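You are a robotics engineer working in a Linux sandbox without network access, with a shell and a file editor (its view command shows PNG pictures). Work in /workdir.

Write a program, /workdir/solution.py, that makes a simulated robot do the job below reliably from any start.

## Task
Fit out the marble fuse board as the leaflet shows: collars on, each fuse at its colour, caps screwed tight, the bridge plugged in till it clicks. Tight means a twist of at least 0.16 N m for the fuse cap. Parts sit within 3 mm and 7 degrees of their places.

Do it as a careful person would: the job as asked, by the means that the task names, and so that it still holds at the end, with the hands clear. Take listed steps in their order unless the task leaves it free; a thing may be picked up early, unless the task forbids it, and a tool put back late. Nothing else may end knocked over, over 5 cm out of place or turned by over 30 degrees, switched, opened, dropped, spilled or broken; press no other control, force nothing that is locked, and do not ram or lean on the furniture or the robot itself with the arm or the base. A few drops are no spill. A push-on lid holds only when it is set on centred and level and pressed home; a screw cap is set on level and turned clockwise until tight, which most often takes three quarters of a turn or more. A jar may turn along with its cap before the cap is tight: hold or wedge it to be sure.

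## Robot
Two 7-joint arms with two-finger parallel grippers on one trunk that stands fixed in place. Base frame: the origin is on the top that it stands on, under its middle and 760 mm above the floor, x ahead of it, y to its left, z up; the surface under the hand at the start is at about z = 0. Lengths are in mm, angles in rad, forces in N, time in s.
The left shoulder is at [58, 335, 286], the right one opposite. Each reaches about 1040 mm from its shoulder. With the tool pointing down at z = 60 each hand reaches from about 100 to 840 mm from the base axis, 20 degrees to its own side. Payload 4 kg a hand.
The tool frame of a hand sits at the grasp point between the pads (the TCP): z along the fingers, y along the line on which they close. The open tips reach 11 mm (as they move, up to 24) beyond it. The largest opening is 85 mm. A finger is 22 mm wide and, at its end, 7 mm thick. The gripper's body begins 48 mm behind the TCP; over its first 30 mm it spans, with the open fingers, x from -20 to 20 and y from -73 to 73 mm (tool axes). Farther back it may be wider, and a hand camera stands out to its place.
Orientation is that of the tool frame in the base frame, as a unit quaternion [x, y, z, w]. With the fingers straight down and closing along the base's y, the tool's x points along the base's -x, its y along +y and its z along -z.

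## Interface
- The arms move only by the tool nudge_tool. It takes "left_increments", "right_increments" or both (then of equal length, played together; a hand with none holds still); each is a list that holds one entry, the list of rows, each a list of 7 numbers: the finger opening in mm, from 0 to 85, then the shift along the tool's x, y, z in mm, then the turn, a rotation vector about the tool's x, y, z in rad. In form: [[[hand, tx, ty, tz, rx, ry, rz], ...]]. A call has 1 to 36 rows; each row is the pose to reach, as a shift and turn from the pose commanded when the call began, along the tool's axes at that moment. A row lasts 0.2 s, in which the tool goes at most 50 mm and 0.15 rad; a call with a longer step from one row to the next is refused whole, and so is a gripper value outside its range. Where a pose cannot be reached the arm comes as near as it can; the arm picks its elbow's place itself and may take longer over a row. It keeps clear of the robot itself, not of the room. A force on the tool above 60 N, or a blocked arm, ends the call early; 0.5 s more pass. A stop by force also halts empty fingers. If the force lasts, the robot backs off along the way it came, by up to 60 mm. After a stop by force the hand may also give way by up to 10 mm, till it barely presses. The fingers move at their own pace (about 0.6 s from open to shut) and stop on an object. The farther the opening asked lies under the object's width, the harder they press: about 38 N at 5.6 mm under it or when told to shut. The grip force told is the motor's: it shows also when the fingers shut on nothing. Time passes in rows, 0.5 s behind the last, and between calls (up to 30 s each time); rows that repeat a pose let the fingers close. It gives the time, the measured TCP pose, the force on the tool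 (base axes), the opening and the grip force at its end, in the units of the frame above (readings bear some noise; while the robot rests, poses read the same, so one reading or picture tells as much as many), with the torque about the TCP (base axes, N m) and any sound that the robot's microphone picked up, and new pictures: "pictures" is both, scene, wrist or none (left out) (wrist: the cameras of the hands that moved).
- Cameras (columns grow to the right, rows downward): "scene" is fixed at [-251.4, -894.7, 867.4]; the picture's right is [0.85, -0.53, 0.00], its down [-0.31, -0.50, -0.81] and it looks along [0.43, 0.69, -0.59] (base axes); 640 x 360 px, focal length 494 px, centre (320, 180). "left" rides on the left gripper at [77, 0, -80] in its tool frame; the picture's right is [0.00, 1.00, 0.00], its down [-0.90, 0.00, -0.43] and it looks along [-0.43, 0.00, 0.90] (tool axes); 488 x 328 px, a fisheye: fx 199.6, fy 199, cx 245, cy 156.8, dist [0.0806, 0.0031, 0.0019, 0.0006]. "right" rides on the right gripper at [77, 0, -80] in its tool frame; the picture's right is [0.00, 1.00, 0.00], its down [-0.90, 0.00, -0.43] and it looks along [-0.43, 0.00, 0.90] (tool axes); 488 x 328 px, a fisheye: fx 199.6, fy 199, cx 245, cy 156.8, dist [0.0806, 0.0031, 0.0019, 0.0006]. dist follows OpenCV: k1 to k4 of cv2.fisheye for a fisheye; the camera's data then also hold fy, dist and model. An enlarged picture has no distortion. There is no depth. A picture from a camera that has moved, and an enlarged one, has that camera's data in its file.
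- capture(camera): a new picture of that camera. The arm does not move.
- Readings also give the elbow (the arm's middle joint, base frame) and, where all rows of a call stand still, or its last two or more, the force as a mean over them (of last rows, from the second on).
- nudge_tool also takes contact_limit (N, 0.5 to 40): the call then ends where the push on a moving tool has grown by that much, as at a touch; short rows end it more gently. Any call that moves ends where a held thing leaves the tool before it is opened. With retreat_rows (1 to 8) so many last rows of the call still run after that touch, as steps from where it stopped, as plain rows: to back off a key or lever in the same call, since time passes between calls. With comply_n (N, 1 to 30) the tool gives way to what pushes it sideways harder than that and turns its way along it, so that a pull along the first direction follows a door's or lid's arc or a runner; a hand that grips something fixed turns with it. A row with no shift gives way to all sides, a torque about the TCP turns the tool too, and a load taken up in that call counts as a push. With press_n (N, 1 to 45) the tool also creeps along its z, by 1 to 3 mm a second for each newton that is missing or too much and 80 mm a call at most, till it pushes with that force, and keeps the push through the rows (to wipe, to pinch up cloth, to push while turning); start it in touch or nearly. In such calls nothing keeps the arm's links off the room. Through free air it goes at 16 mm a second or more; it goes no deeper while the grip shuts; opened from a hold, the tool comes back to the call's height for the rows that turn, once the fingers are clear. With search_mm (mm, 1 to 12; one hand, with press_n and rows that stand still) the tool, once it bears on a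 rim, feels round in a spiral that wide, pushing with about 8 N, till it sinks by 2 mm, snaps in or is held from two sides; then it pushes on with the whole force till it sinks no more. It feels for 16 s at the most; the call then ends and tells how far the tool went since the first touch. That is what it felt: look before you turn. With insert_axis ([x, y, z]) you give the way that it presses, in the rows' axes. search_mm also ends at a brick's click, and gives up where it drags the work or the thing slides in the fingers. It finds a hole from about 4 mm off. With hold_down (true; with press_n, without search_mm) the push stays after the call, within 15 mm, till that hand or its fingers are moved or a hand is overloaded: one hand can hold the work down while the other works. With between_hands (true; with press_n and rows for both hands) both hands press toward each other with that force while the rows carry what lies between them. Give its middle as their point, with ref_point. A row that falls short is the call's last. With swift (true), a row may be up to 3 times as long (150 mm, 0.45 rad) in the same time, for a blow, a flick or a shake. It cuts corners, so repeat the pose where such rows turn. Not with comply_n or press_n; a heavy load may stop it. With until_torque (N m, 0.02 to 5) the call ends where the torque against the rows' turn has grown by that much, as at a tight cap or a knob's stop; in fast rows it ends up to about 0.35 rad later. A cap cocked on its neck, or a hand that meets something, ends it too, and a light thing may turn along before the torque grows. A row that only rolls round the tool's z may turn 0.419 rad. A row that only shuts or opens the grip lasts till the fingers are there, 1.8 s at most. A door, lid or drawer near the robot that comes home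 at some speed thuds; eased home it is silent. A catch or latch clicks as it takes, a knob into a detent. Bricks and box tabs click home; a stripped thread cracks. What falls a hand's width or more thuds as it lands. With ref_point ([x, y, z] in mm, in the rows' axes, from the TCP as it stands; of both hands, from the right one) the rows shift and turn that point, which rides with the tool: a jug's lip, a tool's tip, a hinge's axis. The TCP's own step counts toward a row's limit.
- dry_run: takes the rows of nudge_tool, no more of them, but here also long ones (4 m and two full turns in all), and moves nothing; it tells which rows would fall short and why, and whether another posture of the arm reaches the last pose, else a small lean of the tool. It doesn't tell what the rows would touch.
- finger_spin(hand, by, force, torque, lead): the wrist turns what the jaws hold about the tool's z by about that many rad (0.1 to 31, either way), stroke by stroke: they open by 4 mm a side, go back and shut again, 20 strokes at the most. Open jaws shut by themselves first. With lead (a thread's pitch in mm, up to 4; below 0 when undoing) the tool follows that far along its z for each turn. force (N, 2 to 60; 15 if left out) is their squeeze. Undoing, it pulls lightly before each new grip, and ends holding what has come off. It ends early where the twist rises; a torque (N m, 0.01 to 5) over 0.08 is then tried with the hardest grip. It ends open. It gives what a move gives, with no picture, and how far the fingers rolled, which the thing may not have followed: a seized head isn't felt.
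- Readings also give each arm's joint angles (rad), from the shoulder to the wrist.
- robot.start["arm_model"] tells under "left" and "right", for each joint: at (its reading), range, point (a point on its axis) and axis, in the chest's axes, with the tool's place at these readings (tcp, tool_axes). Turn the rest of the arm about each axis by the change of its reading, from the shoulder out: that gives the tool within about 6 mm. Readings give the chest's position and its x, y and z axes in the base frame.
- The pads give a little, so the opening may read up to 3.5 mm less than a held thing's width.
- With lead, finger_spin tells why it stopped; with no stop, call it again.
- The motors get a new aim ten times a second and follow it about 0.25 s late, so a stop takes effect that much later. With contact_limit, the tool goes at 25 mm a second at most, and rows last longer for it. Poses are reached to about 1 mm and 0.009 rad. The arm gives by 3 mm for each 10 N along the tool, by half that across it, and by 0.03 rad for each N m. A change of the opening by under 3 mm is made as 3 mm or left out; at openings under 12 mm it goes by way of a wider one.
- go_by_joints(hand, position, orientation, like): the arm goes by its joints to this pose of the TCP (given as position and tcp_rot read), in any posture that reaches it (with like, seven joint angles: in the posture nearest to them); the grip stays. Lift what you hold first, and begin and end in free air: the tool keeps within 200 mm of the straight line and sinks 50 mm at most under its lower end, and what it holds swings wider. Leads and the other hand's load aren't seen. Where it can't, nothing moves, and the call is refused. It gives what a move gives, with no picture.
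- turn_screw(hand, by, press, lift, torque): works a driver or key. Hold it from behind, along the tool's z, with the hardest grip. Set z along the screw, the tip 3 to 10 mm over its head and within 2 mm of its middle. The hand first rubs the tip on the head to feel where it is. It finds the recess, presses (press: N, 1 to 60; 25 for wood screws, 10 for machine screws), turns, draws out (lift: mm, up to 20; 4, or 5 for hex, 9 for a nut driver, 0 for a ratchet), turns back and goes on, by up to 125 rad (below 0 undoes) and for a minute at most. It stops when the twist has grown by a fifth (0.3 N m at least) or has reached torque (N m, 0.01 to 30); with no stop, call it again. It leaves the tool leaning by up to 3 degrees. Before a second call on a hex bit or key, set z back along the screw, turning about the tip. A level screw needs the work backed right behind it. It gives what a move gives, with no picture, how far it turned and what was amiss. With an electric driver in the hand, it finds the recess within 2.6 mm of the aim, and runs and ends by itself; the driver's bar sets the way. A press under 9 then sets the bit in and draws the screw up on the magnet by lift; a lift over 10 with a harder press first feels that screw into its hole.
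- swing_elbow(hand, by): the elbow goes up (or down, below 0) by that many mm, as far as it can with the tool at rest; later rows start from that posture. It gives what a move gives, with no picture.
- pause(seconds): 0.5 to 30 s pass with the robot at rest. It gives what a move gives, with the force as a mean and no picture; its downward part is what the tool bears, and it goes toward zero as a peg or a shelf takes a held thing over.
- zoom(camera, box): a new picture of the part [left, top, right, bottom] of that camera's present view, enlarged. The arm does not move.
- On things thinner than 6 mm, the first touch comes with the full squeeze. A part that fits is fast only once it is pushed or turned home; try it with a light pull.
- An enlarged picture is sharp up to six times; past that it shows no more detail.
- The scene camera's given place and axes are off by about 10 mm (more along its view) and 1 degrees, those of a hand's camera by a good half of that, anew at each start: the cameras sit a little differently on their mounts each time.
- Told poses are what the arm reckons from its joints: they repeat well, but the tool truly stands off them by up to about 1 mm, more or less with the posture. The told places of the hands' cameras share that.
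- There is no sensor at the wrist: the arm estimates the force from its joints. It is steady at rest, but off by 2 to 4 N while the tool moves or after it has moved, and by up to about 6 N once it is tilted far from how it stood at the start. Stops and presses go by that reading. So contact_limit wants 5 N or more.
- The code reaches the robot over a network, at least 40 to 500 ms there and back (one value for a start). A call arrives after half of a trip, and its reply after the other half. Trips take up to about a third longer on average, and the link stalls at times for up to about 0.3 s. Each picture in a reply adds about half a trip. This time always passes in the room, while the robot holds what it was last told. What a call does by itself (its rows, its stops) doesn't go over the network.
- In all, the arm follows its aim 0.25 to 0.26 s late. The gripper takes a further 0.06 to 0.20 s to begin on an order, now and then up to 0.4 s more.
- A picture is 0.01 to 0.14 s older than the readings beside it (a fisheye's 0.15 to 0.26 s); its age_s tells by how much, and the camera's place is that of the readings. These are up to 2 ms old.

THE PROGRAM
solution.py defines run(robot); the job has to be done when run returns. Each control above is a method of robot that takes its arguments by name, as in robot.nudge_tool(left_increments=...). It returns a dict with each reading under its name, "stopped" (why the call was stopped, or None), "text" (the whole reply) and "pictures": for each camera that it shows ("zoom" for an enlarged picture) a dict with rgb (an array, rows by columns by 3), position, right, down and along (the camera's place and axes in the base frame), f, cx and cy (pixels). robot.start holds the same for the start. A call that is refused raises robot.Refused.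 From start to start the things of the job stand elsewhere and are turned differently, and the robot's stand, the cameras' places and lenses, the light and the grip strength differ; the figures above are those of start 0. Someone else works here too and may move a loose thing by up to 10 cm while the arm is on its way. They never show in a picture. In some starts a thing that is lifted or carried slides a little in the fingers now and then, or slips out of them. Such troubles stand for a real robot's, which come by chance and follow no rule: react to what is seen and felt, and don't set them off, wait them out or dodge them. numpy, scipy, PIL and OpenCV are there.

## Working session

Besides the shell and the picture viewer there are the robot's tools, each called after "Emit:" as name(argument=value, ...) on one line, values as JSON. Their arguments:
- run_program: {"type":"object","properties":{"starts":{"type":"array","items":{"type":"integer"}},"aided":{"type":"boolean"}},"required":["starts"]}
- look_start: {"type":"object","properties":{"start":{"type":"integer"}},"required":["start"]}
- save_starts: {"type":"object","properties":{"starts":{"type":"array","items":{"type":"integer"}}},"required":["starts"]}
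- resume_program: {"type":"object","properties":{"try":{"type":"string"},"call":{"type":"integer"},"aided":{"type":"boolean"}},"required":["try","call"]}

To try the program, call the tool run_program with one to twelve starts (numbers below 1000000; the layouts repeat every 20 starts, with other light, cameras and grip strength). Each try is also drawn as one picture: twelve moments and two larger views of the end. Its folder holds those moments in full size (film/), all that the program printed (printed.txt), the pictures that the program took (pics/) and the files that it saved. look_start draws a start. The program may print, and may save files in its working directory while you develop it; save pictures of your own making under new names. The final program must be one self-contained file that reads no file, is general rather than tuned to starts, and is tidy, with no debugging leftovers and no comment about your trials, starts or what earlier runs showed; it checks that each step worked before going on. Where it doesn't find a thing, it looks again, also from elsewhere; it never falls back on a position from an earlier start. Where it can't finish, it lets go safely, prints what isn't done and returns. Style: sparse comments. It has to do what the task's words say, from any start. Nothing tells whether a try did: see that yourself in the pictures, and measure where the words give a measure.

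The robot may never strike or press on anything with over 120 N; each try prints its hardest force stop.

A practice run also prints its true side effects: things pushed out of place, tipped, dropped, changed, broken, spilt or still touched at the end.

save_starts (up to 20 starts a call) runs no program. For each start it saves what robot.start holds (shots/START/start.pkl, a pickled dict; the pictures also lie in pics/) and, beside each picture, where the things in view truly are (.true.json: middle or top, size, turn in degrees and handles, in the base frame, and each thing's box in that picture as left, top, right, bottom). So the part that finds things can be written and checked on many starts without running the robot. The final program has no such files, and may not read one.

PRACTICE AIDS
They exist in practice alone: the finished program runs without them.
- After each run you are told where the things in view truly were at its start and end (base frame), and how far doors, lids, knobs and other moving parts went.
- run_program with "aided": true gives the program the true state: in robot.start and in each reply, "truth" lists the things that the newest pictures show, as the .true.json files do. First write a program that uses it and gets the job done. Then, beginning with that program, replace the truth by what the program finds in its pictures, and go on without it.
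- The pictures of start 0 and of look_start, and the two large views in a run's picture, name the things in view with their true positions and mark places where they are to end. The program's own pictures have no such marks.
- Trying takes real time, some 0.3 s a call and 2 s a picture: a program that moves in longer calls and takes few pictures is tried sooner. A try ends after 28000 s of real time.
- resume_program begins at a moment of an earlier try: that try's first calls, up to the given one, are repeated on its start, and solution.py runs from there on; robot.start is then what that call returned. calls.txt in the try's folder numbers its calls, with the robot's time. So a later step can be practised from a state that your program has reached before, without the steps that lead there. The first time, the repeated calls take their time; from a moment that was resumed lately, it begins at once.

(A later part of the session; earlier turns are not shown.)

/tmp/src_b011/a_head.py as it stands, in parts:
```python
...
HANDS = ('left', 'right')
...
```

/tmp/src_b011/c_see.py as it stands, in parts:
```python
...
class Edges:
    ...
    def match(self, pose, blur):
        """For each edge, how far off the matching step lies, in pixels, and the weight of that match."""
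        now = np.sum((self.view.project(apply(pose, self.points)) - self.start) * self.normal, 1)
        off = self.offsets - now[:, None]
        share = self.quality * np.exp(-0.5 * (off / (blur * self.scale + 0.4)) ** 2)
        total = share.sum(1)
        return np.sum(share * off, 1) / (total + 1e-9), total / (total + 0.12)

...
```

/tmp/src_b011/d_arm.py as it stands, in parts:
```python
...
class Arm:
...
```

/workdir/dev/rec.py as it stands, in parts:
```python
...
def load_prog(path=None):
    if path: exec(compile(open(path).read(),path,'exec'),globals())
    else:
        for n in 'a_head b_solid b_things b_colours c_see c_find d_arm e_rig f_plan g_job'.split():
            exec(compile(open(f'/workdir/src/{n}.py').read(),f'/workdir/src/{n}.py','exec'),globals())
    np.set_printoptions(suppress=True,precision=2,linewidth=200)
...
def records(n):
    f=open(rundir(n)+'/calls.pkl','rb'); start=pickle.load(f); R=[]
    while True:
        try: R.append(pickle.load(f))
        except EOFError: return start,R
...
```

```bash
cd /workdir; python3 dev/rec.py 208 0 999 'go_by' -v | cut -c1-170 | tail -42; python3 - <<'E'
exec(open('/workdir/dev/rec.py').read().split("if __name__")[0])
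load_prog(); start,R=records(208); print(Arm(start,'left').range.T)
for k,r in enumerate(R):
    if isinstance(r[2],str): print(k,r[1]['hand'],np.round(r[1]['position']),np.round(r[1]['like'],2),r[2])
E
```

```text
  6  20.3 go_by by_joints<travel<park<go<calibrate<beg r n0 [ 284 -592  430] w85 F[ 0  1 -2] Tz0.04 sw-0.07 q[-0.9  0.2 -0.2  1.3  0.1  1.8 -1.3] 
  7  22.9 go_by by_joints<travel<park<go<calibrate<beg r n0 [ 250 -620  450] w85 F[ 0  2 -2] Tz0.11 sw-0.07 q[-1.1  0.1 -0.2  1.3  0.2  1.8 -2. ] 
 31  72.0 go_by by_joints<travel<go<calibrate<begin    r n0 [303  37 215] w85 F[ 0  2 -2] Tz-0.08 sw-0.44 q[ 0.5  0.5 -0.8  1.6  0.4  1.1 -0.3] 
 32  73.5 go_by by_joints<travel<go<calibrate<begin    r n0 [303  37 215] w85 F[-1  1 -1] Tz-0.02 sw-0.46 q[ 0.4  0.5 -0.8  1.6  0.4  1.2 -0.1] 
 37  81.8 go_by by_joints<travel<begin                 r n0 [353 -27 267] w85 F[ 0  1 -1] Tz-0.06 sw-0.48 q[ 0.2  0.5 -0.9  1.5  0.4  1.3  0.3] 
 38  85.7 go_by by_joints<travel<begin                 r n0 [ 404 -201  372] w85 F[ 1  0 -1] Tz0.13 sw-0.45 q[-0.3  0.4 -0.9  1.3  0.2  1.8  1.4] 
 39  89.0 go_by by_joints<travel<begin                 r n0 [ 379 -320  404] w85 F[ 2  0 -2] Tz0.15 sw-0.46 q[-0.7  0.4 -1.   1.3  0.   1.9  2.3] 
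 40  90.0 go_by by_joints<travel<begin                 r n0 [ 375 -328  404] w85 F[0 2 0] Tz0.16 sw-0.45 q[-0.8  0.4 -0.9  1.3  0.   1.9  2.4] 
 41  91.8 go_by by_joints<travel<begin                 r n0 [ 375 -329  297] w85 F[ 1  2 -2] Tz0.31 sw-0.45 q[-0.8  0.5 -0.9  1.6  0.1  1.6  2.4] 
 70 135.5 go_by by_joints<travel<go<fetch              l n0 [295 -32 110] w60 F[-1 -1 -2] Tz-0.07 sw0.70 q[ 0.7  0.9 -0.9  1.6  0.8  1.4  0.2] 
 71 141.0 go_by by_joints<travel<go<fetch              l n0 [255 186 112] w60 F[ 0 -2  0] Tz-0.03 sw0.50 q[-0.2  0.6 -0.9  2.2  0.4  0.9  1.8] 
 72 142.8 go_by by_joints<travel<go<fetch              l n0 [232 215 109] w60 F[ 1 -2  1] Tz-0.16 sw0.46 q[-0.4  0.5 -0.9  2.3  0.3  0.7  2.1] 
203 371.7 go_by by_joints<travel<go<screw<_measured    r n0 [279 -71 134] w57 F[ 2  0 -2] Tz-0.08 sw-0.08 q[ 0.8  0.4 -0.1  2.   0.1  0.9 -2.4] 
204 374.1 go_by by_joints<travel<go<screw<_measured    r n0 [295 -32 130] w57 F[ 2  2 -2] Tz0.06 sw-0.41 q[ 0.4  0.5 -0.8  2.   0.5  0.8 -2.5] 
236 490.3 go_by by_joints<travel<go<screw<_measured    r n0 [289 -44 137] w55 F[ 2  2 -3] Tz0.05 sw0.40 q[ 1.4  0.6  0.7  1.7 -0.3  1.2 -2.9] 
237 493.5 go_by by_joints<travel<go<screw<_measured    r n0 [292 -31 138] w55 F[ 3  1 -2] Tz-0.01 sw-0.16 q[ 0.8  0.6 -0.3  1.7  0.2  1.1 -2.6] 
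238 495.4 go_by by_joints<travel<go<screw<_measured    r n0 [316  33 132] w55 F[ 1  1 -3] Tz0.00 sw-0.41 q[ 0.5  0.6 -0.7  1.8  0.5  0.9 -2.5] 
274 633.5 go_by by_joints<travel<go<screw<_measured    r n0 [323  62 134] w55 F[ 0  1 -1] Tz-0.04 sw-0.04 q[ 1.   0.7 -0.   1.5  0.1  1.1 -2.4] 
275 635.8 go_by by_joints<travel<go<screw<_measured    r n0 [336  97 130] w55 F[ 2  0 -2] Tz0.15 sw-0.42 q[ 0.6  0.7 -0.6  1.5  0.5  1.  -2.4] 
306 693.9 go_by by_joints<travel<go<pass_over          r n0 [ 303 -367  140] w42 F[ 2 -1 -2] Tz0.13 sw-0.80 q[-1.5  0.7 -1.4  2.3  0.5  0.8  1.5] 
307 696.4 go_by by_joints<travel<go<pass_over          r n0 [ 447 -257  149] w42 F[ 1  0 -1] Tz0.07 sw-0.66 q[-1.   0.6 -1.2  2.3  0.8  0.2  1.4] 
308 697.6 go_by by_joints<travel<go<pass_over          r n0 [ 459 -212  147] w42 F[ 0  2 -2] Tz-0.04 sw-0.62 q[-0.9  0.7 -1.1  2.3  0.8  0.1  1.3] 
309 701.2 go_by by_joints<travel<go<pass_over          r n0 [ 459 -181  153] w42 F[0 1 0] Tz-0.02 sw-0.59 q[-0.8  0.6 -1.   2.3  1.5 -0.   0.7] 
310 go_by_joints by_joints<travel<go<pass_over REFUSED it found no way there; nothing moved
311 go_by_joints by_joints<travel<go<pass_over REFUSED it found no way there; nothing moved
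312 704.6 go_by by_joints<travel<go<pass_over          r n0 [388 -67 192] w42 F[1 1 0] Tz0.19 sw-0.52 q[-0.6  0.6 -0.9  2.3  1.7 -0.4  0.4] 
313 706.3 go_by by_joints<travel<go<pass_over          r n0 [293 -15 223] w42 F[ 1  1 -1] Tz0.14 sw-0.45 q[-0.4  0.6 -0.8  2.4  1.8 -0.7  0.2] 
324 722.2 go_by by_joints<travel<park<pass_over        r n0 [ 514 -281  304] w54 F[1 1 1] Tz0.00 sw-0.23 q[-1.4  0.2 -1.3  2.2  1.9 -0.3 -0.7] 
325 723.6 go_by by_joints<travel<park<pass_over        r n0 [ 527 -320  316] w54 F[0 2 2] Tz-0.22 sw-0.21 q[-1.6  0.2 -1.4  2.2  1.9 -0.2 -0.9] 
326 726.4 go_by by_joints<travel<park<pass_over        r n0 [ 535 -362  336] w54 F[0 0 1] Tz-0.26 sw-0.23 q[-1.8  0.2 -1.7  2.2  2.4 -0.1 -1.5] 
327 732.9 go_by by_joints<travel<park<pass_over        r n0 [ 538 -402  342] w54 F[1 1 0] Tz-0.26 sw-0.25 q[-1.8  0.2 -1.7  2.2  0.5  0.1  0.2] 
328 735.8 go_by by_joints<travel<park<pass_over        r n0 [ 536 -441  349] w54 F[1 0 0] Tz-0.26 sw-0.23 q[-1.9  0.2 -1.7  2.2  1.   0.2 -0.4] 
329 737.9 go_by by_joints<travel<park<pass_over        r n0 [ 520 -515  362] w54 F[ 3  0 -1] Tz-0.14 sw-0.22 q[-1.9  0.2 -1.7  2.1  1.3  0.4 -0.9] 
330 740.7 go_by by_joints<travel<park<pass_over        r n0 [ 363 -671  404] w54 F[ 2 -1 -4] Tz-0.27 sw-0.12 q[-1.6  0.1 -1.2  1.8  0.8  1.1 -1.5] 
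331 743.7 go_by by_joints<travel<park<pass_over        r n0 [ 257 -630  444] w54 F[ 2  1 -2] Tz0.04 sw-0.10 q[-1.1  0.1 -0.4  1.3  0.2  1.7 -1.9] 
332 744.7 go_by by_joints<travel<park<pass_over        r n0 [ 250 -619  450] w54 F[ 1  2 -2] Tz0.14 sw-0.10 q[-1.2  0.1 -0.4  1.3  0.2  1.8 -2. ] 
343 go_by_joints by_joints<travel<go<insert REFUSED it found no way there; nothing moved
344 go_by_joints by_joints<travel<go<insert REFUSED it found no way there; nothing moved
345 761.4 go_by by_joints<travel<go<put_down           l n0 [ 303 -171  169] w40 F[1 0 1] Tz-0.21 sw0.64 q[ 0.5  0.7 -0.9  1.6  0.8  0.9 -1.1] 
346 764.1 go_by by_joints<travel<go<put_down           l n0 [ 276 -391  166] w40 F[ 1 -1 -1] Tz-0.12 sw0.45 q[ 1.1  1.  -0.5  0.9  0.6  1.  -0.6] 
358 799.3 go_by by_joints<travel<go<fetch              r n0 [ 280 -393  138] w57 F[ 2  0 -1] Tz0.20 sw-0.46 q[-1.3  0.5 -1.   2.2  0.2  0.8  1. ] 
359 803.3 go_by by_joints<travel<go<fetch              r n0 [ 274 -390  133] w57 F[ 2  2 -1] Tz0.21 sw-0.46 q[-1.3  0.5 -1.   2.3  0.2  0.8  2.1] 
[[-3.05 -2.2  -3.05  0.03 -3.05 -2.04 -3.05]
 [ 3.05  2.2   3.05  2.53  3.05  2.04  3.05]]
310 right [341. -13. 226.] [-0.47  0.47 -1.01  2.24  2.13 -0.44 -0.01] it found no way there; nothing moved
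311 right [291. -13. 226.] [-0.55  0.42 -1.14  2.37  1.94 -0.38  0.13] it found no way there; nothing moved
343 left [272. 129. 166.] [-0.1   0.52 -1.26  2.12  0.62  1.04  0.24] it found no way there; nothing moved
344 left [272. 129. 166.] [-0.1   0.52 -1.26  2.12  0.62  1.04  0.24] it found no way there; nothing moved
```

```bash
cd /workdir; python3 dev/rec.py 208 333 346 -v | cut -c1-250; cat > /tmp/a.py <<'E'
exec(open('/workdir/dev/rec.py').read().split("if __name__")[0])
load_prog()
for n in (202,204,205,206,208,209,210,211,213,214,216,217):
    start,R=records(n); arms={h:Arm(start,h) for h in HANDS}
    P={h:np.array([r[2][h+'_position'] for r in R if not isinstance(r[2],str) and h+'_position' in r[2]]) for h in HANDS}
    E={h:np.array([r[2][h+'_elbow'] for r in R if not isinstance(r[2],str) and h+'_elbow' in r[2]]) for h in HANDS}
    q6=[r[2][h+'_joint angles'][5] for r in R for h in HANDS if not isinstance(r[2],str) and h+'_elbow' in r[2]]
    tr={t['name']:t for r in R if not isinstance(r[2],str) for t in r[2].get('truth') or []}
    print(n,'right ymin',P['right'][:,1].min(),'elbow ymin',E['right'][:,1].min(),'left ymax',P['left'][:,1].max(),E['left'][:,1].max(),'q6min',min(q6),[(k,t['centre'],t['size'],t['yaw']) for k,t in tr.items() if 'door' in k])
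E
python3 /tmp/a.py
```

```text
333 745.5 nudge travel<park<pass_over                  r n1 [ 250 -621  450] w54 F[ 2  2 -2] Tz0.17 sw-0.11 q[-1.2  0.1 -0.4  1.3  0.2  1.8 -2. ] 
334 749.4 nudge travel<go<insert                       l n16 [280 112 157] w40 F[-1 -1  0] Tz-0.04 sw0.16 q[ 0.4  0.4 -0.4  2.   0.   1.  -0.5] 
335   0.0 zoom  look<look<aim<insert                  l
336   0.0 dry_r reaches<insert                        every row is in reach
337 751.2 nudge insert                                 l n4 [282 114  96] w40 F[ 1 -2  2] Tz-0.07 sw0.18 q[ 0.5  0.5 -0.3  2.1  0.1  0.8 -0.5] 
338   0.0 zoom  look<look<aim<insert                  l
339 755.4 nudge insert                                 l n5 [268 119 102] w40 F[ 2 -1  0] Tz0.07 sw0.61 q[ 0.2  0.6 -1.2  2.5  1.5  0.8 -2.3] 
340   0.0 zoom  look<look<aim<insert                  l
341 756.5 nudge feel<insert                            l n4 [268 118 102] w40 F[ 1 -1 -1] Tz-0.01 sw0.61 q[ 0.2  0.6 -1.2  2.5  1.5  0.8 -2.3] left hand out of reach, approached as far as the arm can: row 1 (row 1: joint 4 at its end (1 is at the sho
342 757.7 nudge rise<withdraw                          l n3 [268 118 167] w40 F[ 0 -3 -3] Tz-0.07 sw0.56 q[-0.2  0.4 -1.5  2.4  1.1  0.9 -1.8] 
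343 go_by_joints by_joints<travel<go<insert REFUSED it found no way there; nothing moved
344 go_by_joints by_joints<travel<go<insert REFUSED it found no way there; nothing moved
345 761.4 go_by by_joints<travel<go<put_down           l n0 [ 303 -171  169] w40 F[1 0 1] Tz-0.21 sw0.64 q[ 0.5  0.7 -0.9  1.6  0.8  0.9 -1.1] 
202 right ymin -620.8 elbow ymin -586.9 left ymax 662.6 588.9 q6min -0.993 []
204 right ymin -620.3 elbow ymin -461.9 left ymax 621.1 574.0 q6min 0.248 []
205 right ymin -620.4 elbow ymin -461.1 left ymax 621.5 516.0 q6min 0.276 []
206 right ymin -620.8 elbow ymin -502.9 left ymax 621.2 539.0 q6min -0.988 []
208 right ymin -671.3 elbow ymin -639.9 left ymax 620.2 501.1 q6min -0.963 []
209 right ymin -620.8 elbow ymin -555.1 left ymax 620.4 534.9 q6min 0.309 []
210 right ymin -620.9 elbow ymin -483.0 left ymax 620.4 493.0 q6min 0.318 []
211 right ymin -620.4 elbow ymin -605.1 left ymax 620.8 516.1 q6min 0.377 []Traceback (most recent call last):
  File "/tmp/a.py", line 9, in <module>
    print(n,'right ymin',P['right'][:,1].min(),'elbow ymin',E['right'][:,1].min(),'left ymax',P['left'][:,1].max(),E['left'][:,1].max(),'q6min',min(q6),[(k,t['centre'],t['size'],t['yaw']) for k,t in tr.items() if 'door' in k])
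                                                                                                                                                                        ~^^^^^^^^
KeyError: 'size'
```

```bash
cd /workdir; python3 - <<'E'
import json,glob
for l in range(20):
    th={}
    for f in glob.glob(f'shots/{l}/pics/*.true.json'):
        for t in json.load(open(f))['things']: th[t['name']]=t
    print(l,[(k,{a:b for a,b in t.items() if a not in('name','box')}) for k,t in th.items() if 'door' in k or 'pantry' in k], th.get('fuse rack',{}).get('centre'))
E
python3 - <<'E'
exec(open('/workdir/dev/rec.py').read().split("if __name__")[0])
load_prog()
for n in (202,208,213,217):
    start,R=records(n)
    tr={t['name']:t for r in R if not isinstance(r[2],str) for t in r[2].get('truth') or []}
    print(n,tr['fuse rack']['centre'],[t for k,t in tr.items() if 'door' in k or 'pantry' in k])
print(sorted(tr))
E
ls runs/011_start208
```

```text
0 [] [260.0, 290.0, 16.0]
1 [] None
2 [] [260.0, 290.0, 16.0]
3 [] [310.0, 240.0, 16.0]
4 [] [210.0, 290.0, 16.0]
5 [] None
6 [] [310.0, 290.0, 16.0]
7 [] [260.0, 290.0, 16.0]
8 [] [260.0, 290.0, 16.0]
9 [] [310.0, 290.0, 16.0]
10 [] [310.0, 240.0, 16.0]
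11 [] [310.0, 240.0, 16.0]
12 [] [260.0, 190.0, 16.0]
13 [] None
14 [] None
15 [] [310.0, 240.0, 16.0]
16 [] None
17 [] [260.0, 240.0, 16.0]
18 [] [310.0, 290.0, 16.0]
19 [] None
202 [260.0, 290.0, 16.0] []
208 [263.0, 292.0, 16.0] []
213 [260.0, 290.0, 16.0] [{'name': 'pantry door', 'centre': [743.0, -918.0, 268.0], 'handles': [[392.0, -786.0, 280.0], [368.0, -922.0, 280.0]], 'moves': 'turns', 'axis': [0.0, 0.0, -1.0], 'pivot': [1186.0, -975.0, -760.0], 'now': 100.0, 'shut_open': [0.0, 105.0]}]
217 [260.0, 240.0, 16.0] []
['blue fuse', 'cap board', 'coffee mill crank', 'crisper box', 'fuse board leaflet', 'fuse cap', 'fuse rack', 'green fuse', 'marble fuse board', 'nutcracker', 'nutcracker lever', 'red fuse', 'socket collar', 'two pin bridge']
calls.pkl
calls.txt
film
film.png
pics
printed.txt
program.py
solution.py
```

View /workdir/start0/pics/000_scene.png

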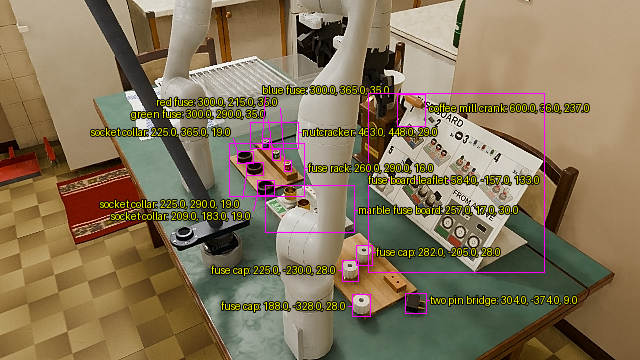

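```bash
cd /workdir; python3 - <<'E'
exec(open('/workdir/dev/rec.py').read().split("if __name__")[0])
load_prog()
for n in (205,210,216):
  start,R=records(n)
  k0=max(k for k,r in enumerate(R) if 'press_n' in r[1])
  for k in range(k0-1,k0+4):
    name,kw,r,st,_=R[k]
    h=[h for h in HANDS if h+'_increments' in kw]
    if not h: continue
    h=h[0]
    print(n,k,{a:(np.round(b[0][-1],1) if 'incr' in a else b) for a,b in kw.items()},r[h+'_position'],r[h+'_force'],r[h+'_width'],r['stopped'],[l for l in r['text'].split('\n') if not re.match('(left|right|t|chest)[_: ]',l) and 'truth' not in l][:3])
E
```

```text
205 416 {'left_increments': array([ 0. , -0.2, -0.4, 25.8, -0. ,  0. ,  0. ]), 'contact_limit': 8.0} [398.8, 89.8, 72.9] [0.1, 2.3, 0.4] 18.0 stopped in row 4 (left hand): the force on the tool changed by as much as was asked; the commanded pose now lies on the row's line, as far along as the tool got ["stopped in row 4 (left hand): the force on the tool changed by as much as was asked; the commanded pose now lies on the row's line, as far along as the tool got"]
205 417 {'left_increments': array([0., 0., 0., 0., 0., 0., 0.]), 'press_n': 32, 'insert_axis': [-0.014865056718769686, -0.013073411464530024, 0.9998040388003175]} [399.2, 89.8, 71.0] [-9.2, 6.9, 33.3] 18.0 None ['heard: snap']
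205 418 {'left_increments': array([28.,  0.,  0.,  0.,  0.,  0.,  0.])} [399.1, 89.9, 70.9] [-0.1, 0.7, -1.1] 27.6 None []
205 419 {'left_increments': array([ 28. ,   0.3,   0.4, -31.8,  -0. ,   0. ,   0. ])} [399.0, 89.8, 88.3] [0.1, 1.0, -0.8] 27.6 None []
205 420 {'left_increments': array([ 28. ,   1. ,   0.6, -46.6,  -0. ,   0. ,   0. ])} [399.6, 89.8, 135.2] [1.2, 0.5, -1.6] 27.6 None []
210 368 {'left_increments': array([ 0. , -6. , -1. , 26.7, -0. ,  0. ,  0. ]), 'contact_limit': 8.0} [354.8, -96.8, 73.1] [0.3, 1.2, 2.5] 40.0 stopped in row 4 (left hand): the force on the tool changed by as much as was asked; the commanded pose now lies on the row's line, as far along as the tool got ["stopped in row 4 (left hand): the force on the tool changed by as much as was asked; the commanded pose now lies on the row's line, as far along as the tool got"]
210 369 {'left_increments': array([0., 0., 0., 0., 0., 0., 0.]), 'press_n': 32, 'insert_axis': [-0.19801463270705083, -0.009571770777593856, 0.9801523281807135]} [354.5, -96.5, 70.9] [-4.6, 10.8, 31.8] 40.0 None ['heard: snap']
210 370 {'left_increments': array([50.,  0.,  0.,  0.,  0.,  0.,  0.])} [354.2, -96.5, 70.9] [1.8, 0.4, 0.8] 49.7 None []
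210 371 {'left_increments': array([ 50. ,   5.8,   0.3, -29.9,   0. ,  -0. ,  -0. ])} [355.3, -96.7, 85.5] [0.5, 0.7, -1.2] 49.7 None []
210 372 {'left_increments': array([ 50. ,   9.5,   0.5, -47.1,  -0. ,  -0. ,  -0. ])} [355.5, -96.6, 133.7] [0.0, 0.6, -0.7] 49.7 None []
216 317 {'left_increments': array([0., 0., 0., 0., 0., 0., 0.]), 'press_n': 20, 'insert_axis': [0.15213589807644265, -0.0012990257307019734, 0.9883587309517858], 'search_mm': 5} [312.2, -23.0, 77.9] [-0.3, 0.3, 4.0] 39.9 stopped in row 5 (left hand): it sank and bears again, or is held from two sides; the commanded pose is now the measured one ['the left tool went since the first touch: [1.9, 0.2, -12.6]', 'stopped in row 5 (left hand): it sank and bears again, or is held from two sides; the commanded pose is now the measured one']
216 318 {'left_increments': array([0., 0., 0., 0., 0., 0., 0.]), 'press_n': 32, 'insert_axis': [0.17854802810913545, -0.006340060519668893, 0.9839107710005751]} [311.7, -22.6, 76.6] [-5.9, 8.3, 31.5] 39.9 None ['heard: snap']
216 319 {'left_increments': array([49.9,  0. ,  0. ,  0. ,  0. ,  0. ,  0. ])} [311.6, -22.6, 76.6] [-0.6, -0.3, 1.8] 49.5 None []
216 320 {'left_increments': array([ 49.9,  -4.7,   0.1, -24.2,  -0. ,   0. ,  -0. ])} [312.8, -22.7, 88.8] [-1.0, 0.5, 1.1] 49.5 None []
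216 321 {'left_increments': array([ 49.9,  -8. ,   0.3, -44.1,   0. ,  -0. ,   0. ])} [312.8, -23.4, 133.9] [-1.3, -0.2, 1.2] 49.5 None []
```

```bash
cd /workdir; ls; wc -l src/*; cat src/a_head* src/d_arm*
```

```text
dev
pics
runs
shots
solution.py
src
start0
summ.py
   64 src/a_head.py
   35 src/b_colours.py
  117 src/b_solid.py
   68 src/b_things.py
  320 src/c_find.py
  206 src/c_see.py
  122 src/d_arm.py
  177 src/e_rig.py
  261 src/f_plan.py
  584 src/g_job.py
 1954 total
"""Fits out the marble fuse board: collars, fuses, caps, bridge.

Every thing is found by fitting a small solid model to pictures of the hand cameras.
Lengths are in mm and angles in rad; a pose is a 4 x 4 matrix.
"""
import copy
import dataclasses
import functools
import itertools
import re

import cv2
import numpy as np
from scipy import ndimage
from scipy.optimize import least_squares
from scipy.spatial import ConvexHull
from scipy.spatial.transform import Rotation, Slerp

HANDS = ('left', 'right')
OTHER = {'left': 'right', 'right': 'left'}
X, Y, Z = np.eye(3)


def shift(x=0.0, y=0.0, z=0.0):
    pose = np.eye(4)
    pose[:3, 3] = x, y, z
    return pose


def turn(vector):
    pose = np.eye(4)
    pose[:3, :3] = Rotation.from_rotvec(vector).as_matrix()
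    return pose


def rotvec(pose):
    return Rotation.from_matrix(pose[..., :3, :3]).as_rotvec()


def apply(pose, points):
    return points @ np.swapaxes(pose[..., :3, :3], -1, -2) + (pose[..., None, :3, 3] if pose.ndim > 2 else pose[:3, 3])


def unit(v):
    return v / (np.linalg.norm(v, axis=-1, keepdims=True) + 1e-12)


def wrap(angle):
    return (angle + np.pi) % (2 * np.pi) - np.pi


def apart(a, b):
    """Distance and angle between poses."""
    between = inv(a) @ b
    return norm(between[..., :3, 3], axis=-1), norm(rotvec(between), axis=-1)


def downward(yaw, lean=0.0):
    """Tool pointing down; a positive lean raises the side that carries the camera."""
    return turn(Z * yaw) @ np.diag([-1.0, 1.0, -1.0, 1.0]) @ turn(Y * lean)


inv = np.linalg.inv
norm = np.linalg.norm


# ---------------------------------------------------------------- kinematics

LIMB = 48.0


class Arm:
    def __init__(self, start, hand):
        model = start['arm_model'][hand]
        chest = shift(*start['chest position'])
        chest[:3, :3] = np.array(start['chest axes']).T
        self.at = np.array(model['at'])
        self.range = np.array(model['range'])
        self.points = apply(chest, np.array(model['point']))
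        self.axes = unit(np.array(model['axis']) @ chest[:3, :3].T)
        self.tool = shift(*model['tcp'])
        self.tool[:3, :3] = Rotation.from_matrix(np.array(model['tool_axes']).T).as_matrix()
        self.tool = chest @ self.tool
        self.shoulder = np.array([*self.points[0, :2], self.points[1, 2]])
        self.upper = norm(self.points[3] - self.points[1])
        self.fore = norm(self.points[5] - self.points[3])
        self.hand = norm(self.tool[:3, 3] - self.points[5])

    def forward(self, q):
        """Joint places, joint axes and tool poses for rows of joint angles."""
        frame = np.tile(np.eye(4), (len(q), 1, 1))
        points, axes = [], []
        for point, axis, by in zip(self.points, self.axes, (q - self.at).T):
            points.append(frame[:, :3, :3] @ point + frame[:, :3, 3])
            axes.append(frame[:, :3, :3] @ axis)
            k = np.cross(np.eye(3), axis)
            step = np.tile(np.eye(4), (len(q), 1, 1))
            step[:, :3, :3] += np.sin(by)[:, None, None] * k + (1 - np.cos(by))[:, None, None] * (k @ k)
            step[:, :3, 3] = point - step[:, :3, :3] @ point
            frame = frame @ step
        return np.stack(points, 1), np.stack(axes, 1), frame @ self.tool

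    def misfit(self, q, poses):
        """The joints' places and axes, how far the tool is from the poses, and how each joint moves it."""
        points, axes, tool = self.forward(q)
        error = np.c_[(poses[:, :3, 3] - tool[:, :3, 3]) / 300, rotvec(poses[:, :3, :3] @ np.swapaxes(tool[:, :3, :3], 1, 2))]
        return points, axes, error, np.concatenate([np.cross(axes, tool[:, None, :3, 3] - points) / 300, axes], 2)

    @staticmethod
    def step(error, slopes):
        step = np.linalg.solve(slopes @ np.swapaxes(slopes, 1, 2) + 3e-4 * np.eye(7), slopes @ error[..., None])[..., 0]
        return step / np.maximum(1, np.abs(step).max(1, keepdims=True) / 0.6)

    def room(self, q):
        """How far the joints are from their stops, and the wrist from being straight."""
        room = np.minimum(q - self.range[:, 0], self.range[:, 1] - q) * (1, 1, 1, 3, 1, 1, 1)
        return np.minimum(room.min(-1), np.abs(q[..., 5]) + 0.03)

    def solve(self, poses, swivel, seed=None):
        """Joint angles with the elbow swung out of its highest place by swivel, and whether they reach the poses."""
        reach = poses[:, :3, 3] - self.hand * poses[:, :3, 2] - self.shoulder
        side = unit(np.cross(Z, reach))
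        up = np.cross(unit(reach), side)
        normal = side * np.cos(swivel)[:, None] - up * np.sin(swivel)[:, None]
        q = self.guess(reach) if seed is None else seed.copy()
        for _ in range(22 if seed is None else 10):
            points, axes, error, slopes = self.misfit(q, poses)
            aside = np.sum(normal * (self.shoulder - points[:, 3]), 1)
            swings = np.sum(np.cross(axes, points[:, 3:4] - points) * normal[:, None], 2) * (np.arange(7) < 3)
            q += self.step(np.c_[error, aside / 600], np.concatenate([slopes, swings[..., None] / 600], 2))
        if seed is None:
            flipped = np.abs(wrap(q[:, 4])) > 2.2
            q[flipped, 4:] = q[flipped, 4:] * [1, -1, 1] + [np.pi, 0, np.pi]
            q = wrap(q)
        return q, norm(error, axis=1) < 0.01

    def follow(self, q, poses):
        """The joint angles along a path when the arm picks its own posture: it moves its joints the least."""
        found = [q[None]]
        for pose in np.repeat(poses, 2, 0):
            found.append(found[-1] + self.step(*self.misfit(found[-1], pose[None])[2:]))
        return np.concatenate(found[2::2])

    def stages(self, joints):
        """A few of the rows of joint angles, such that even turns from one to the next keep the tool on their path."""
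        path, first = self.forward(joints)[2], 0
        length = np.r_[0, np.cumsum(norm(np.diff(joints, axis=0), axis=1) + 1e-6)]
        while first < len(joints) - 1:
            for last in range(len(joints) - 1, first, -1):
                share = (length[first:last + 1, None] - length[first]) / (length[last] - length[first])
                between = self.forward(joints[first] + share * (joints[last] - joints[first]))[2]
                far, angle = apart(between, path[first:last + 1])
                sag = min(between[0, 2, 3], between[-1, 2, 3]) - between[:, 2, 3].min()
                if (far + 80 * angle).max() < 15 and sag < 25 and length[last] - length[first] < 2.2:
                    break
            yield last
            first = last

    def guess(self, reach):
        far = np.clip(norm(reach, axis=1), 200, self.upper + self.fore - 5)
        bend = np.arccos((far ** 2 - self.upper ** 2 - self.fore ** 2) / (2 * self.upper * self.fore))
        rise = np.arctan2(self.fore * np.sin(bend), self.upper + self.fore * np.cos(bend))
        q = np.zeros((len(reach), 7))
        q[:, 0] = np.arctan2(reach[:, 1], reach[:, 0]) * np.sign(self.axes[0, 2])
        q[:, 1] = np.arctan2(norm(reach[:, :2], axis=1), reach[:, 2]) - rise
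        q[:, 3] = bend
        q[:, 5] = np.clip(np.pi - q[:, 1] - bend, 0.5, 2.0)
        return q

    def bones(self, q):
        """Centres of balls of radius LIMB that cover the arm from the shoulder to the finger tips."""
        joints, _, tool = self.forward(q)
        ends = [joints[:, 1], joints[:, 3], joints[:, 5], tool[:, :3, 3] - 120 * tool[:, :3, 2]]
        balls = [a + (b - a) * k / count for a, b, count in zip(ends, ends[1:], (7, 5, 3)) for k in range(count)]
        gripper = np.array([(0, 0, -120), (60, 0, -95), (0, -30, -60), (0, 30, -60), (0, 0, -20)])
        return np.concatenate([np.stack(balls, 1), apply(tool, gripper)], 1)

    def swivel(self, q):
        joints = self.forward(np.atleast_2d(q))[0] - self.shoulder
        side = unit(np.cross(Z, joints[:, 5]))
        up = np.cross(unit(joints[:, 5]), side)
        return np.arctan2(np.sum(joints[:, 3] * side, 1), np.sum(joints[:, 3] * up, 1))

    def adapt(self, q, pose):
        """Joint angles for the pose in the posture of q."""
        return self.solve(pose[None], self.swivel(q), q[None])[0][0]
```

```bash
cd /workdir; cat src/e_rig*
```

```text
# ---------------------------------------------------------------- moving

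class Trouble(Exception):
    """A step did not go as it should."""


class FellShort(Trouble):
    """An arm could not follow its rows."""


@dataclasses.dataclass
class Stance:
    hand: str
    pose: np.ndarray
    q: np.ndarray
    cost: float


@dataclasses.dataclass
class Load:
    """A part in a hand: its pose in the tool's frame, and where it was taken from."""
    hand: str
    kind: str
    hold: np.ndarray
    width: float
    origin: np.ndarray
    failures: int = 0


def camera_pose(picture):
    pose = shift(*picture['position'])
    pose[:3, :3] = Rotation.from_matrix(np.array([picture[k] for k in ('right', 'down', 'along')]).T).as_matrix()
    return pose


def paced(path, step):
    """The poses of the rows that follow a path, the last row a short one."""
    path = np.array(path)
    far, angle = apart(path[:-1], path[1:])
    length = np.r_[0, np.cumsum(np.maximum(far / step, angle / 0.135) + 1e-6)]
    brisk = max(length[-1] - 0.25, 0)
    marks = np.r_[np.linspace(0, brisk, int(np.ceil(brisk)) + 1)[1:], length[-1]]
    rows = np.tile(np.eye(4), (len(marks), 1, 1))
    rows[:, :3, :3] = Slerp(length, Rotation.from_matrix(path[:, :3, :3]))(marks).as_matrix()
    rows[:, :3, 3] = np.array([np.interp(marks, length, p) for p in path[:, :3, 3].T]).T
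    return rows


class Rig:
    """The arms, their fingers and their cameras."""

    def __init__(self, robot):
        self.robot, self.state, self.load = robot, robot.start, None
        self.knocks = self.snaps = 0
        self.arms = {hand: Arm(robot.start, hand) for hand in HANDS}
        self.lenses = {hand: robot.start['pictures'][hand] for hand in HANDS}
        self.cameras = {hand: Camera(inv(self.pose(hand)) @ camera_pose(self.lenses[hand])) for hand in HANDS}
        self.opening = dict.fromkeys(HANDS, 85.0)

    def pose(self, hand):
        pose = shift(*self.state[hand + '_position'])
        pose[:3, :3] = Rotation.from_quat(self.state[hand + '_tcp_rot']).as_matrix()
        return pose

    def joints(self, hand):
        return np.array(self.state[hand + '_joint angles'])

    def width(self, hand):
        return self.state[hand + '_width']

    def holds(self, hand):
        return self.load is not None and self.load.hand == hand

    def lowest(self, hand, poses):
        """Height of the lowest point of the hand and its load."""
        points = hand_model(round(self.width(hand))).edges[:, :3]
        if self.holds(hand):
            points = np.r_[points, apply(self.load.hold, MODELS[self.load.kind].edges[:, :3])]
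        return apply(poses, points)[..., 2].min(-1)

    def call(self, control, **arguments):
        """Runs a control; tells whether it ended early."""
        try:
            self.state = getattr(self.robot, control)(**arguments)
        except self.robot.Refused as refusal:
            raise Trouble(f'{control} was refused: {refusal}') from None
        self.snaps += bool(re.search('heard:.*(snap|click)', self.state['text']))
        if self.load and self.width(self.load.hand) < 7:
            self.load = None
            raise Trouble('the part slipped out of the fingers')
        return bool(self.state['stopped'])

    def rows(self, hand, rows, **options):
        return self.call('nudge_tool', **{hand + '_increments': [np.array(rows, float).tolist()]}, **options)

    def increments(self, hand, poses):
        steps = inv(self.pose(hand)) @ poses
        return np.c_[np.full(len(steps), self.opening[hand]), steps[:, :3, 3], rotvec(steps)]

    def play(self, hand, poses, **options):
        """Takes a hand through a pose for each row; tells whether a touch ended it early."""
        for rows in np.array_split(poses, len(poses) // 21 + 1):
            if self.rows(hand, self.increments(hand, rows), **options):
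                if 'as was asked' in self.state['stopped']:
                    return True
                self.knocked()
            if not self.is_at(hand, rows[-1], 7):
                raise FellShort('the arm fell short')
        return False

    def knocked(self):
        self.knocks += 1
        raise Trouble('the arm was stopped: ' + self.state['stopped'])

    def is_at(self, hand, pose, within):
        far, angle = apart(self.pose(hand), pose)
        return far < within and angle < within / 100

    def line(self, hand, *poses, step=25.0, **options):
        return self.play(hand, paced([self.pose(hand), *poses], step), **options)

    def feel(self, hand, *poses, force=8.0):
        return self.line(hand, *poses, step=10.0, contact_limit=force)

    def rise(self, hand, level):
        by = level - self.lowest(hand, self.pose(hand))
        try:
            if by > 2:
                self.line(hand, shift(z=by) @ self.pose(hand), step=35.0)
        except FellShort:
            if self.lowest(hand, self.pose(hand)) < level - 7:
                raise

    def reaches(self, stance, pose):
        """Whether the hand can go straight to the pose, if need be after taking the posture of the stance."""
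        hand = stance.hand

        def in_reach():
            rows = self.increments(hand, paced([self.pose(hand), pose], 40.0))
            return 'fall short' not in self.robot.dry_run(**{hand + '_increments': [rows.tolist()]})['text']

        if in_reach():
            return True
        self.by_joints(hand, self.pose(hand), self.arms[hand].adapt(stance.q, self.pose(hand)))
        return in_reach()

    def by_joints(self, hand, goal, q):
        if self.call('go_by_joints', hand=hand, position=goal[:3, 3].tolist(), like=q.tolist(),
                     orientation=Rotation.from_matrix(goal[:3, :3]).as_quat().tolist()):
            self.knocked()
        if not self.is_at(hand, goal, 15):
            raise FellShort('the arm fell short')

    def fingers(self, hand, opening):
        self.opening[hand] = float(np.clip(opening, 0, 85))
        self.rows(hand, [[self.opening[hand], 0, 0, 0, 0, 0, 0]])
        return self.width(hand)

    def press(self, hand, force, **options):
        """Pushes straight down."""
        self.rows(hand, [[self.opening[hand], 0, 0, 0, 0, 0, 0]] * 5, press_n=force,
                  insert_axis=(-self.pose(hand)[2, :3]).tolist(), **options)

    def look(self, hand, point, half):
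        """An enlarged picture of what lies within half of the point."""
        camera, lens = self.cameras[hand], self.lenses[hand]
        sight = apply(inv(self.pose(hand) @ camera.mount), np.array(point, float))
        angle = np.arctan2(norm(sight[:2]), sight[2])
        centre = unit(sight[:2]) * angle * (1 + lens['dist'][0] * angle ** 2) * lens['f'] + (lens['cx'], lens['cy'])
        size = np.array(lens['rgb'].shape[1::-1])
        side = np.clip(lens['f'] * np.arctan2(half, norm(sight)), 30, 125)
        centre = np.clip(centre, side, size - side)
        picture = self.robot.zoom(camera=hand, box=np.r_[centre - side, centre + side].astype(int).tolist())['pictures']['zoom']
        hands = [(hand_model(round(self.width(h))), self.pose(h)) for h in HANDS]
        return View(picture, camera, self.pose(hand), hands)
```

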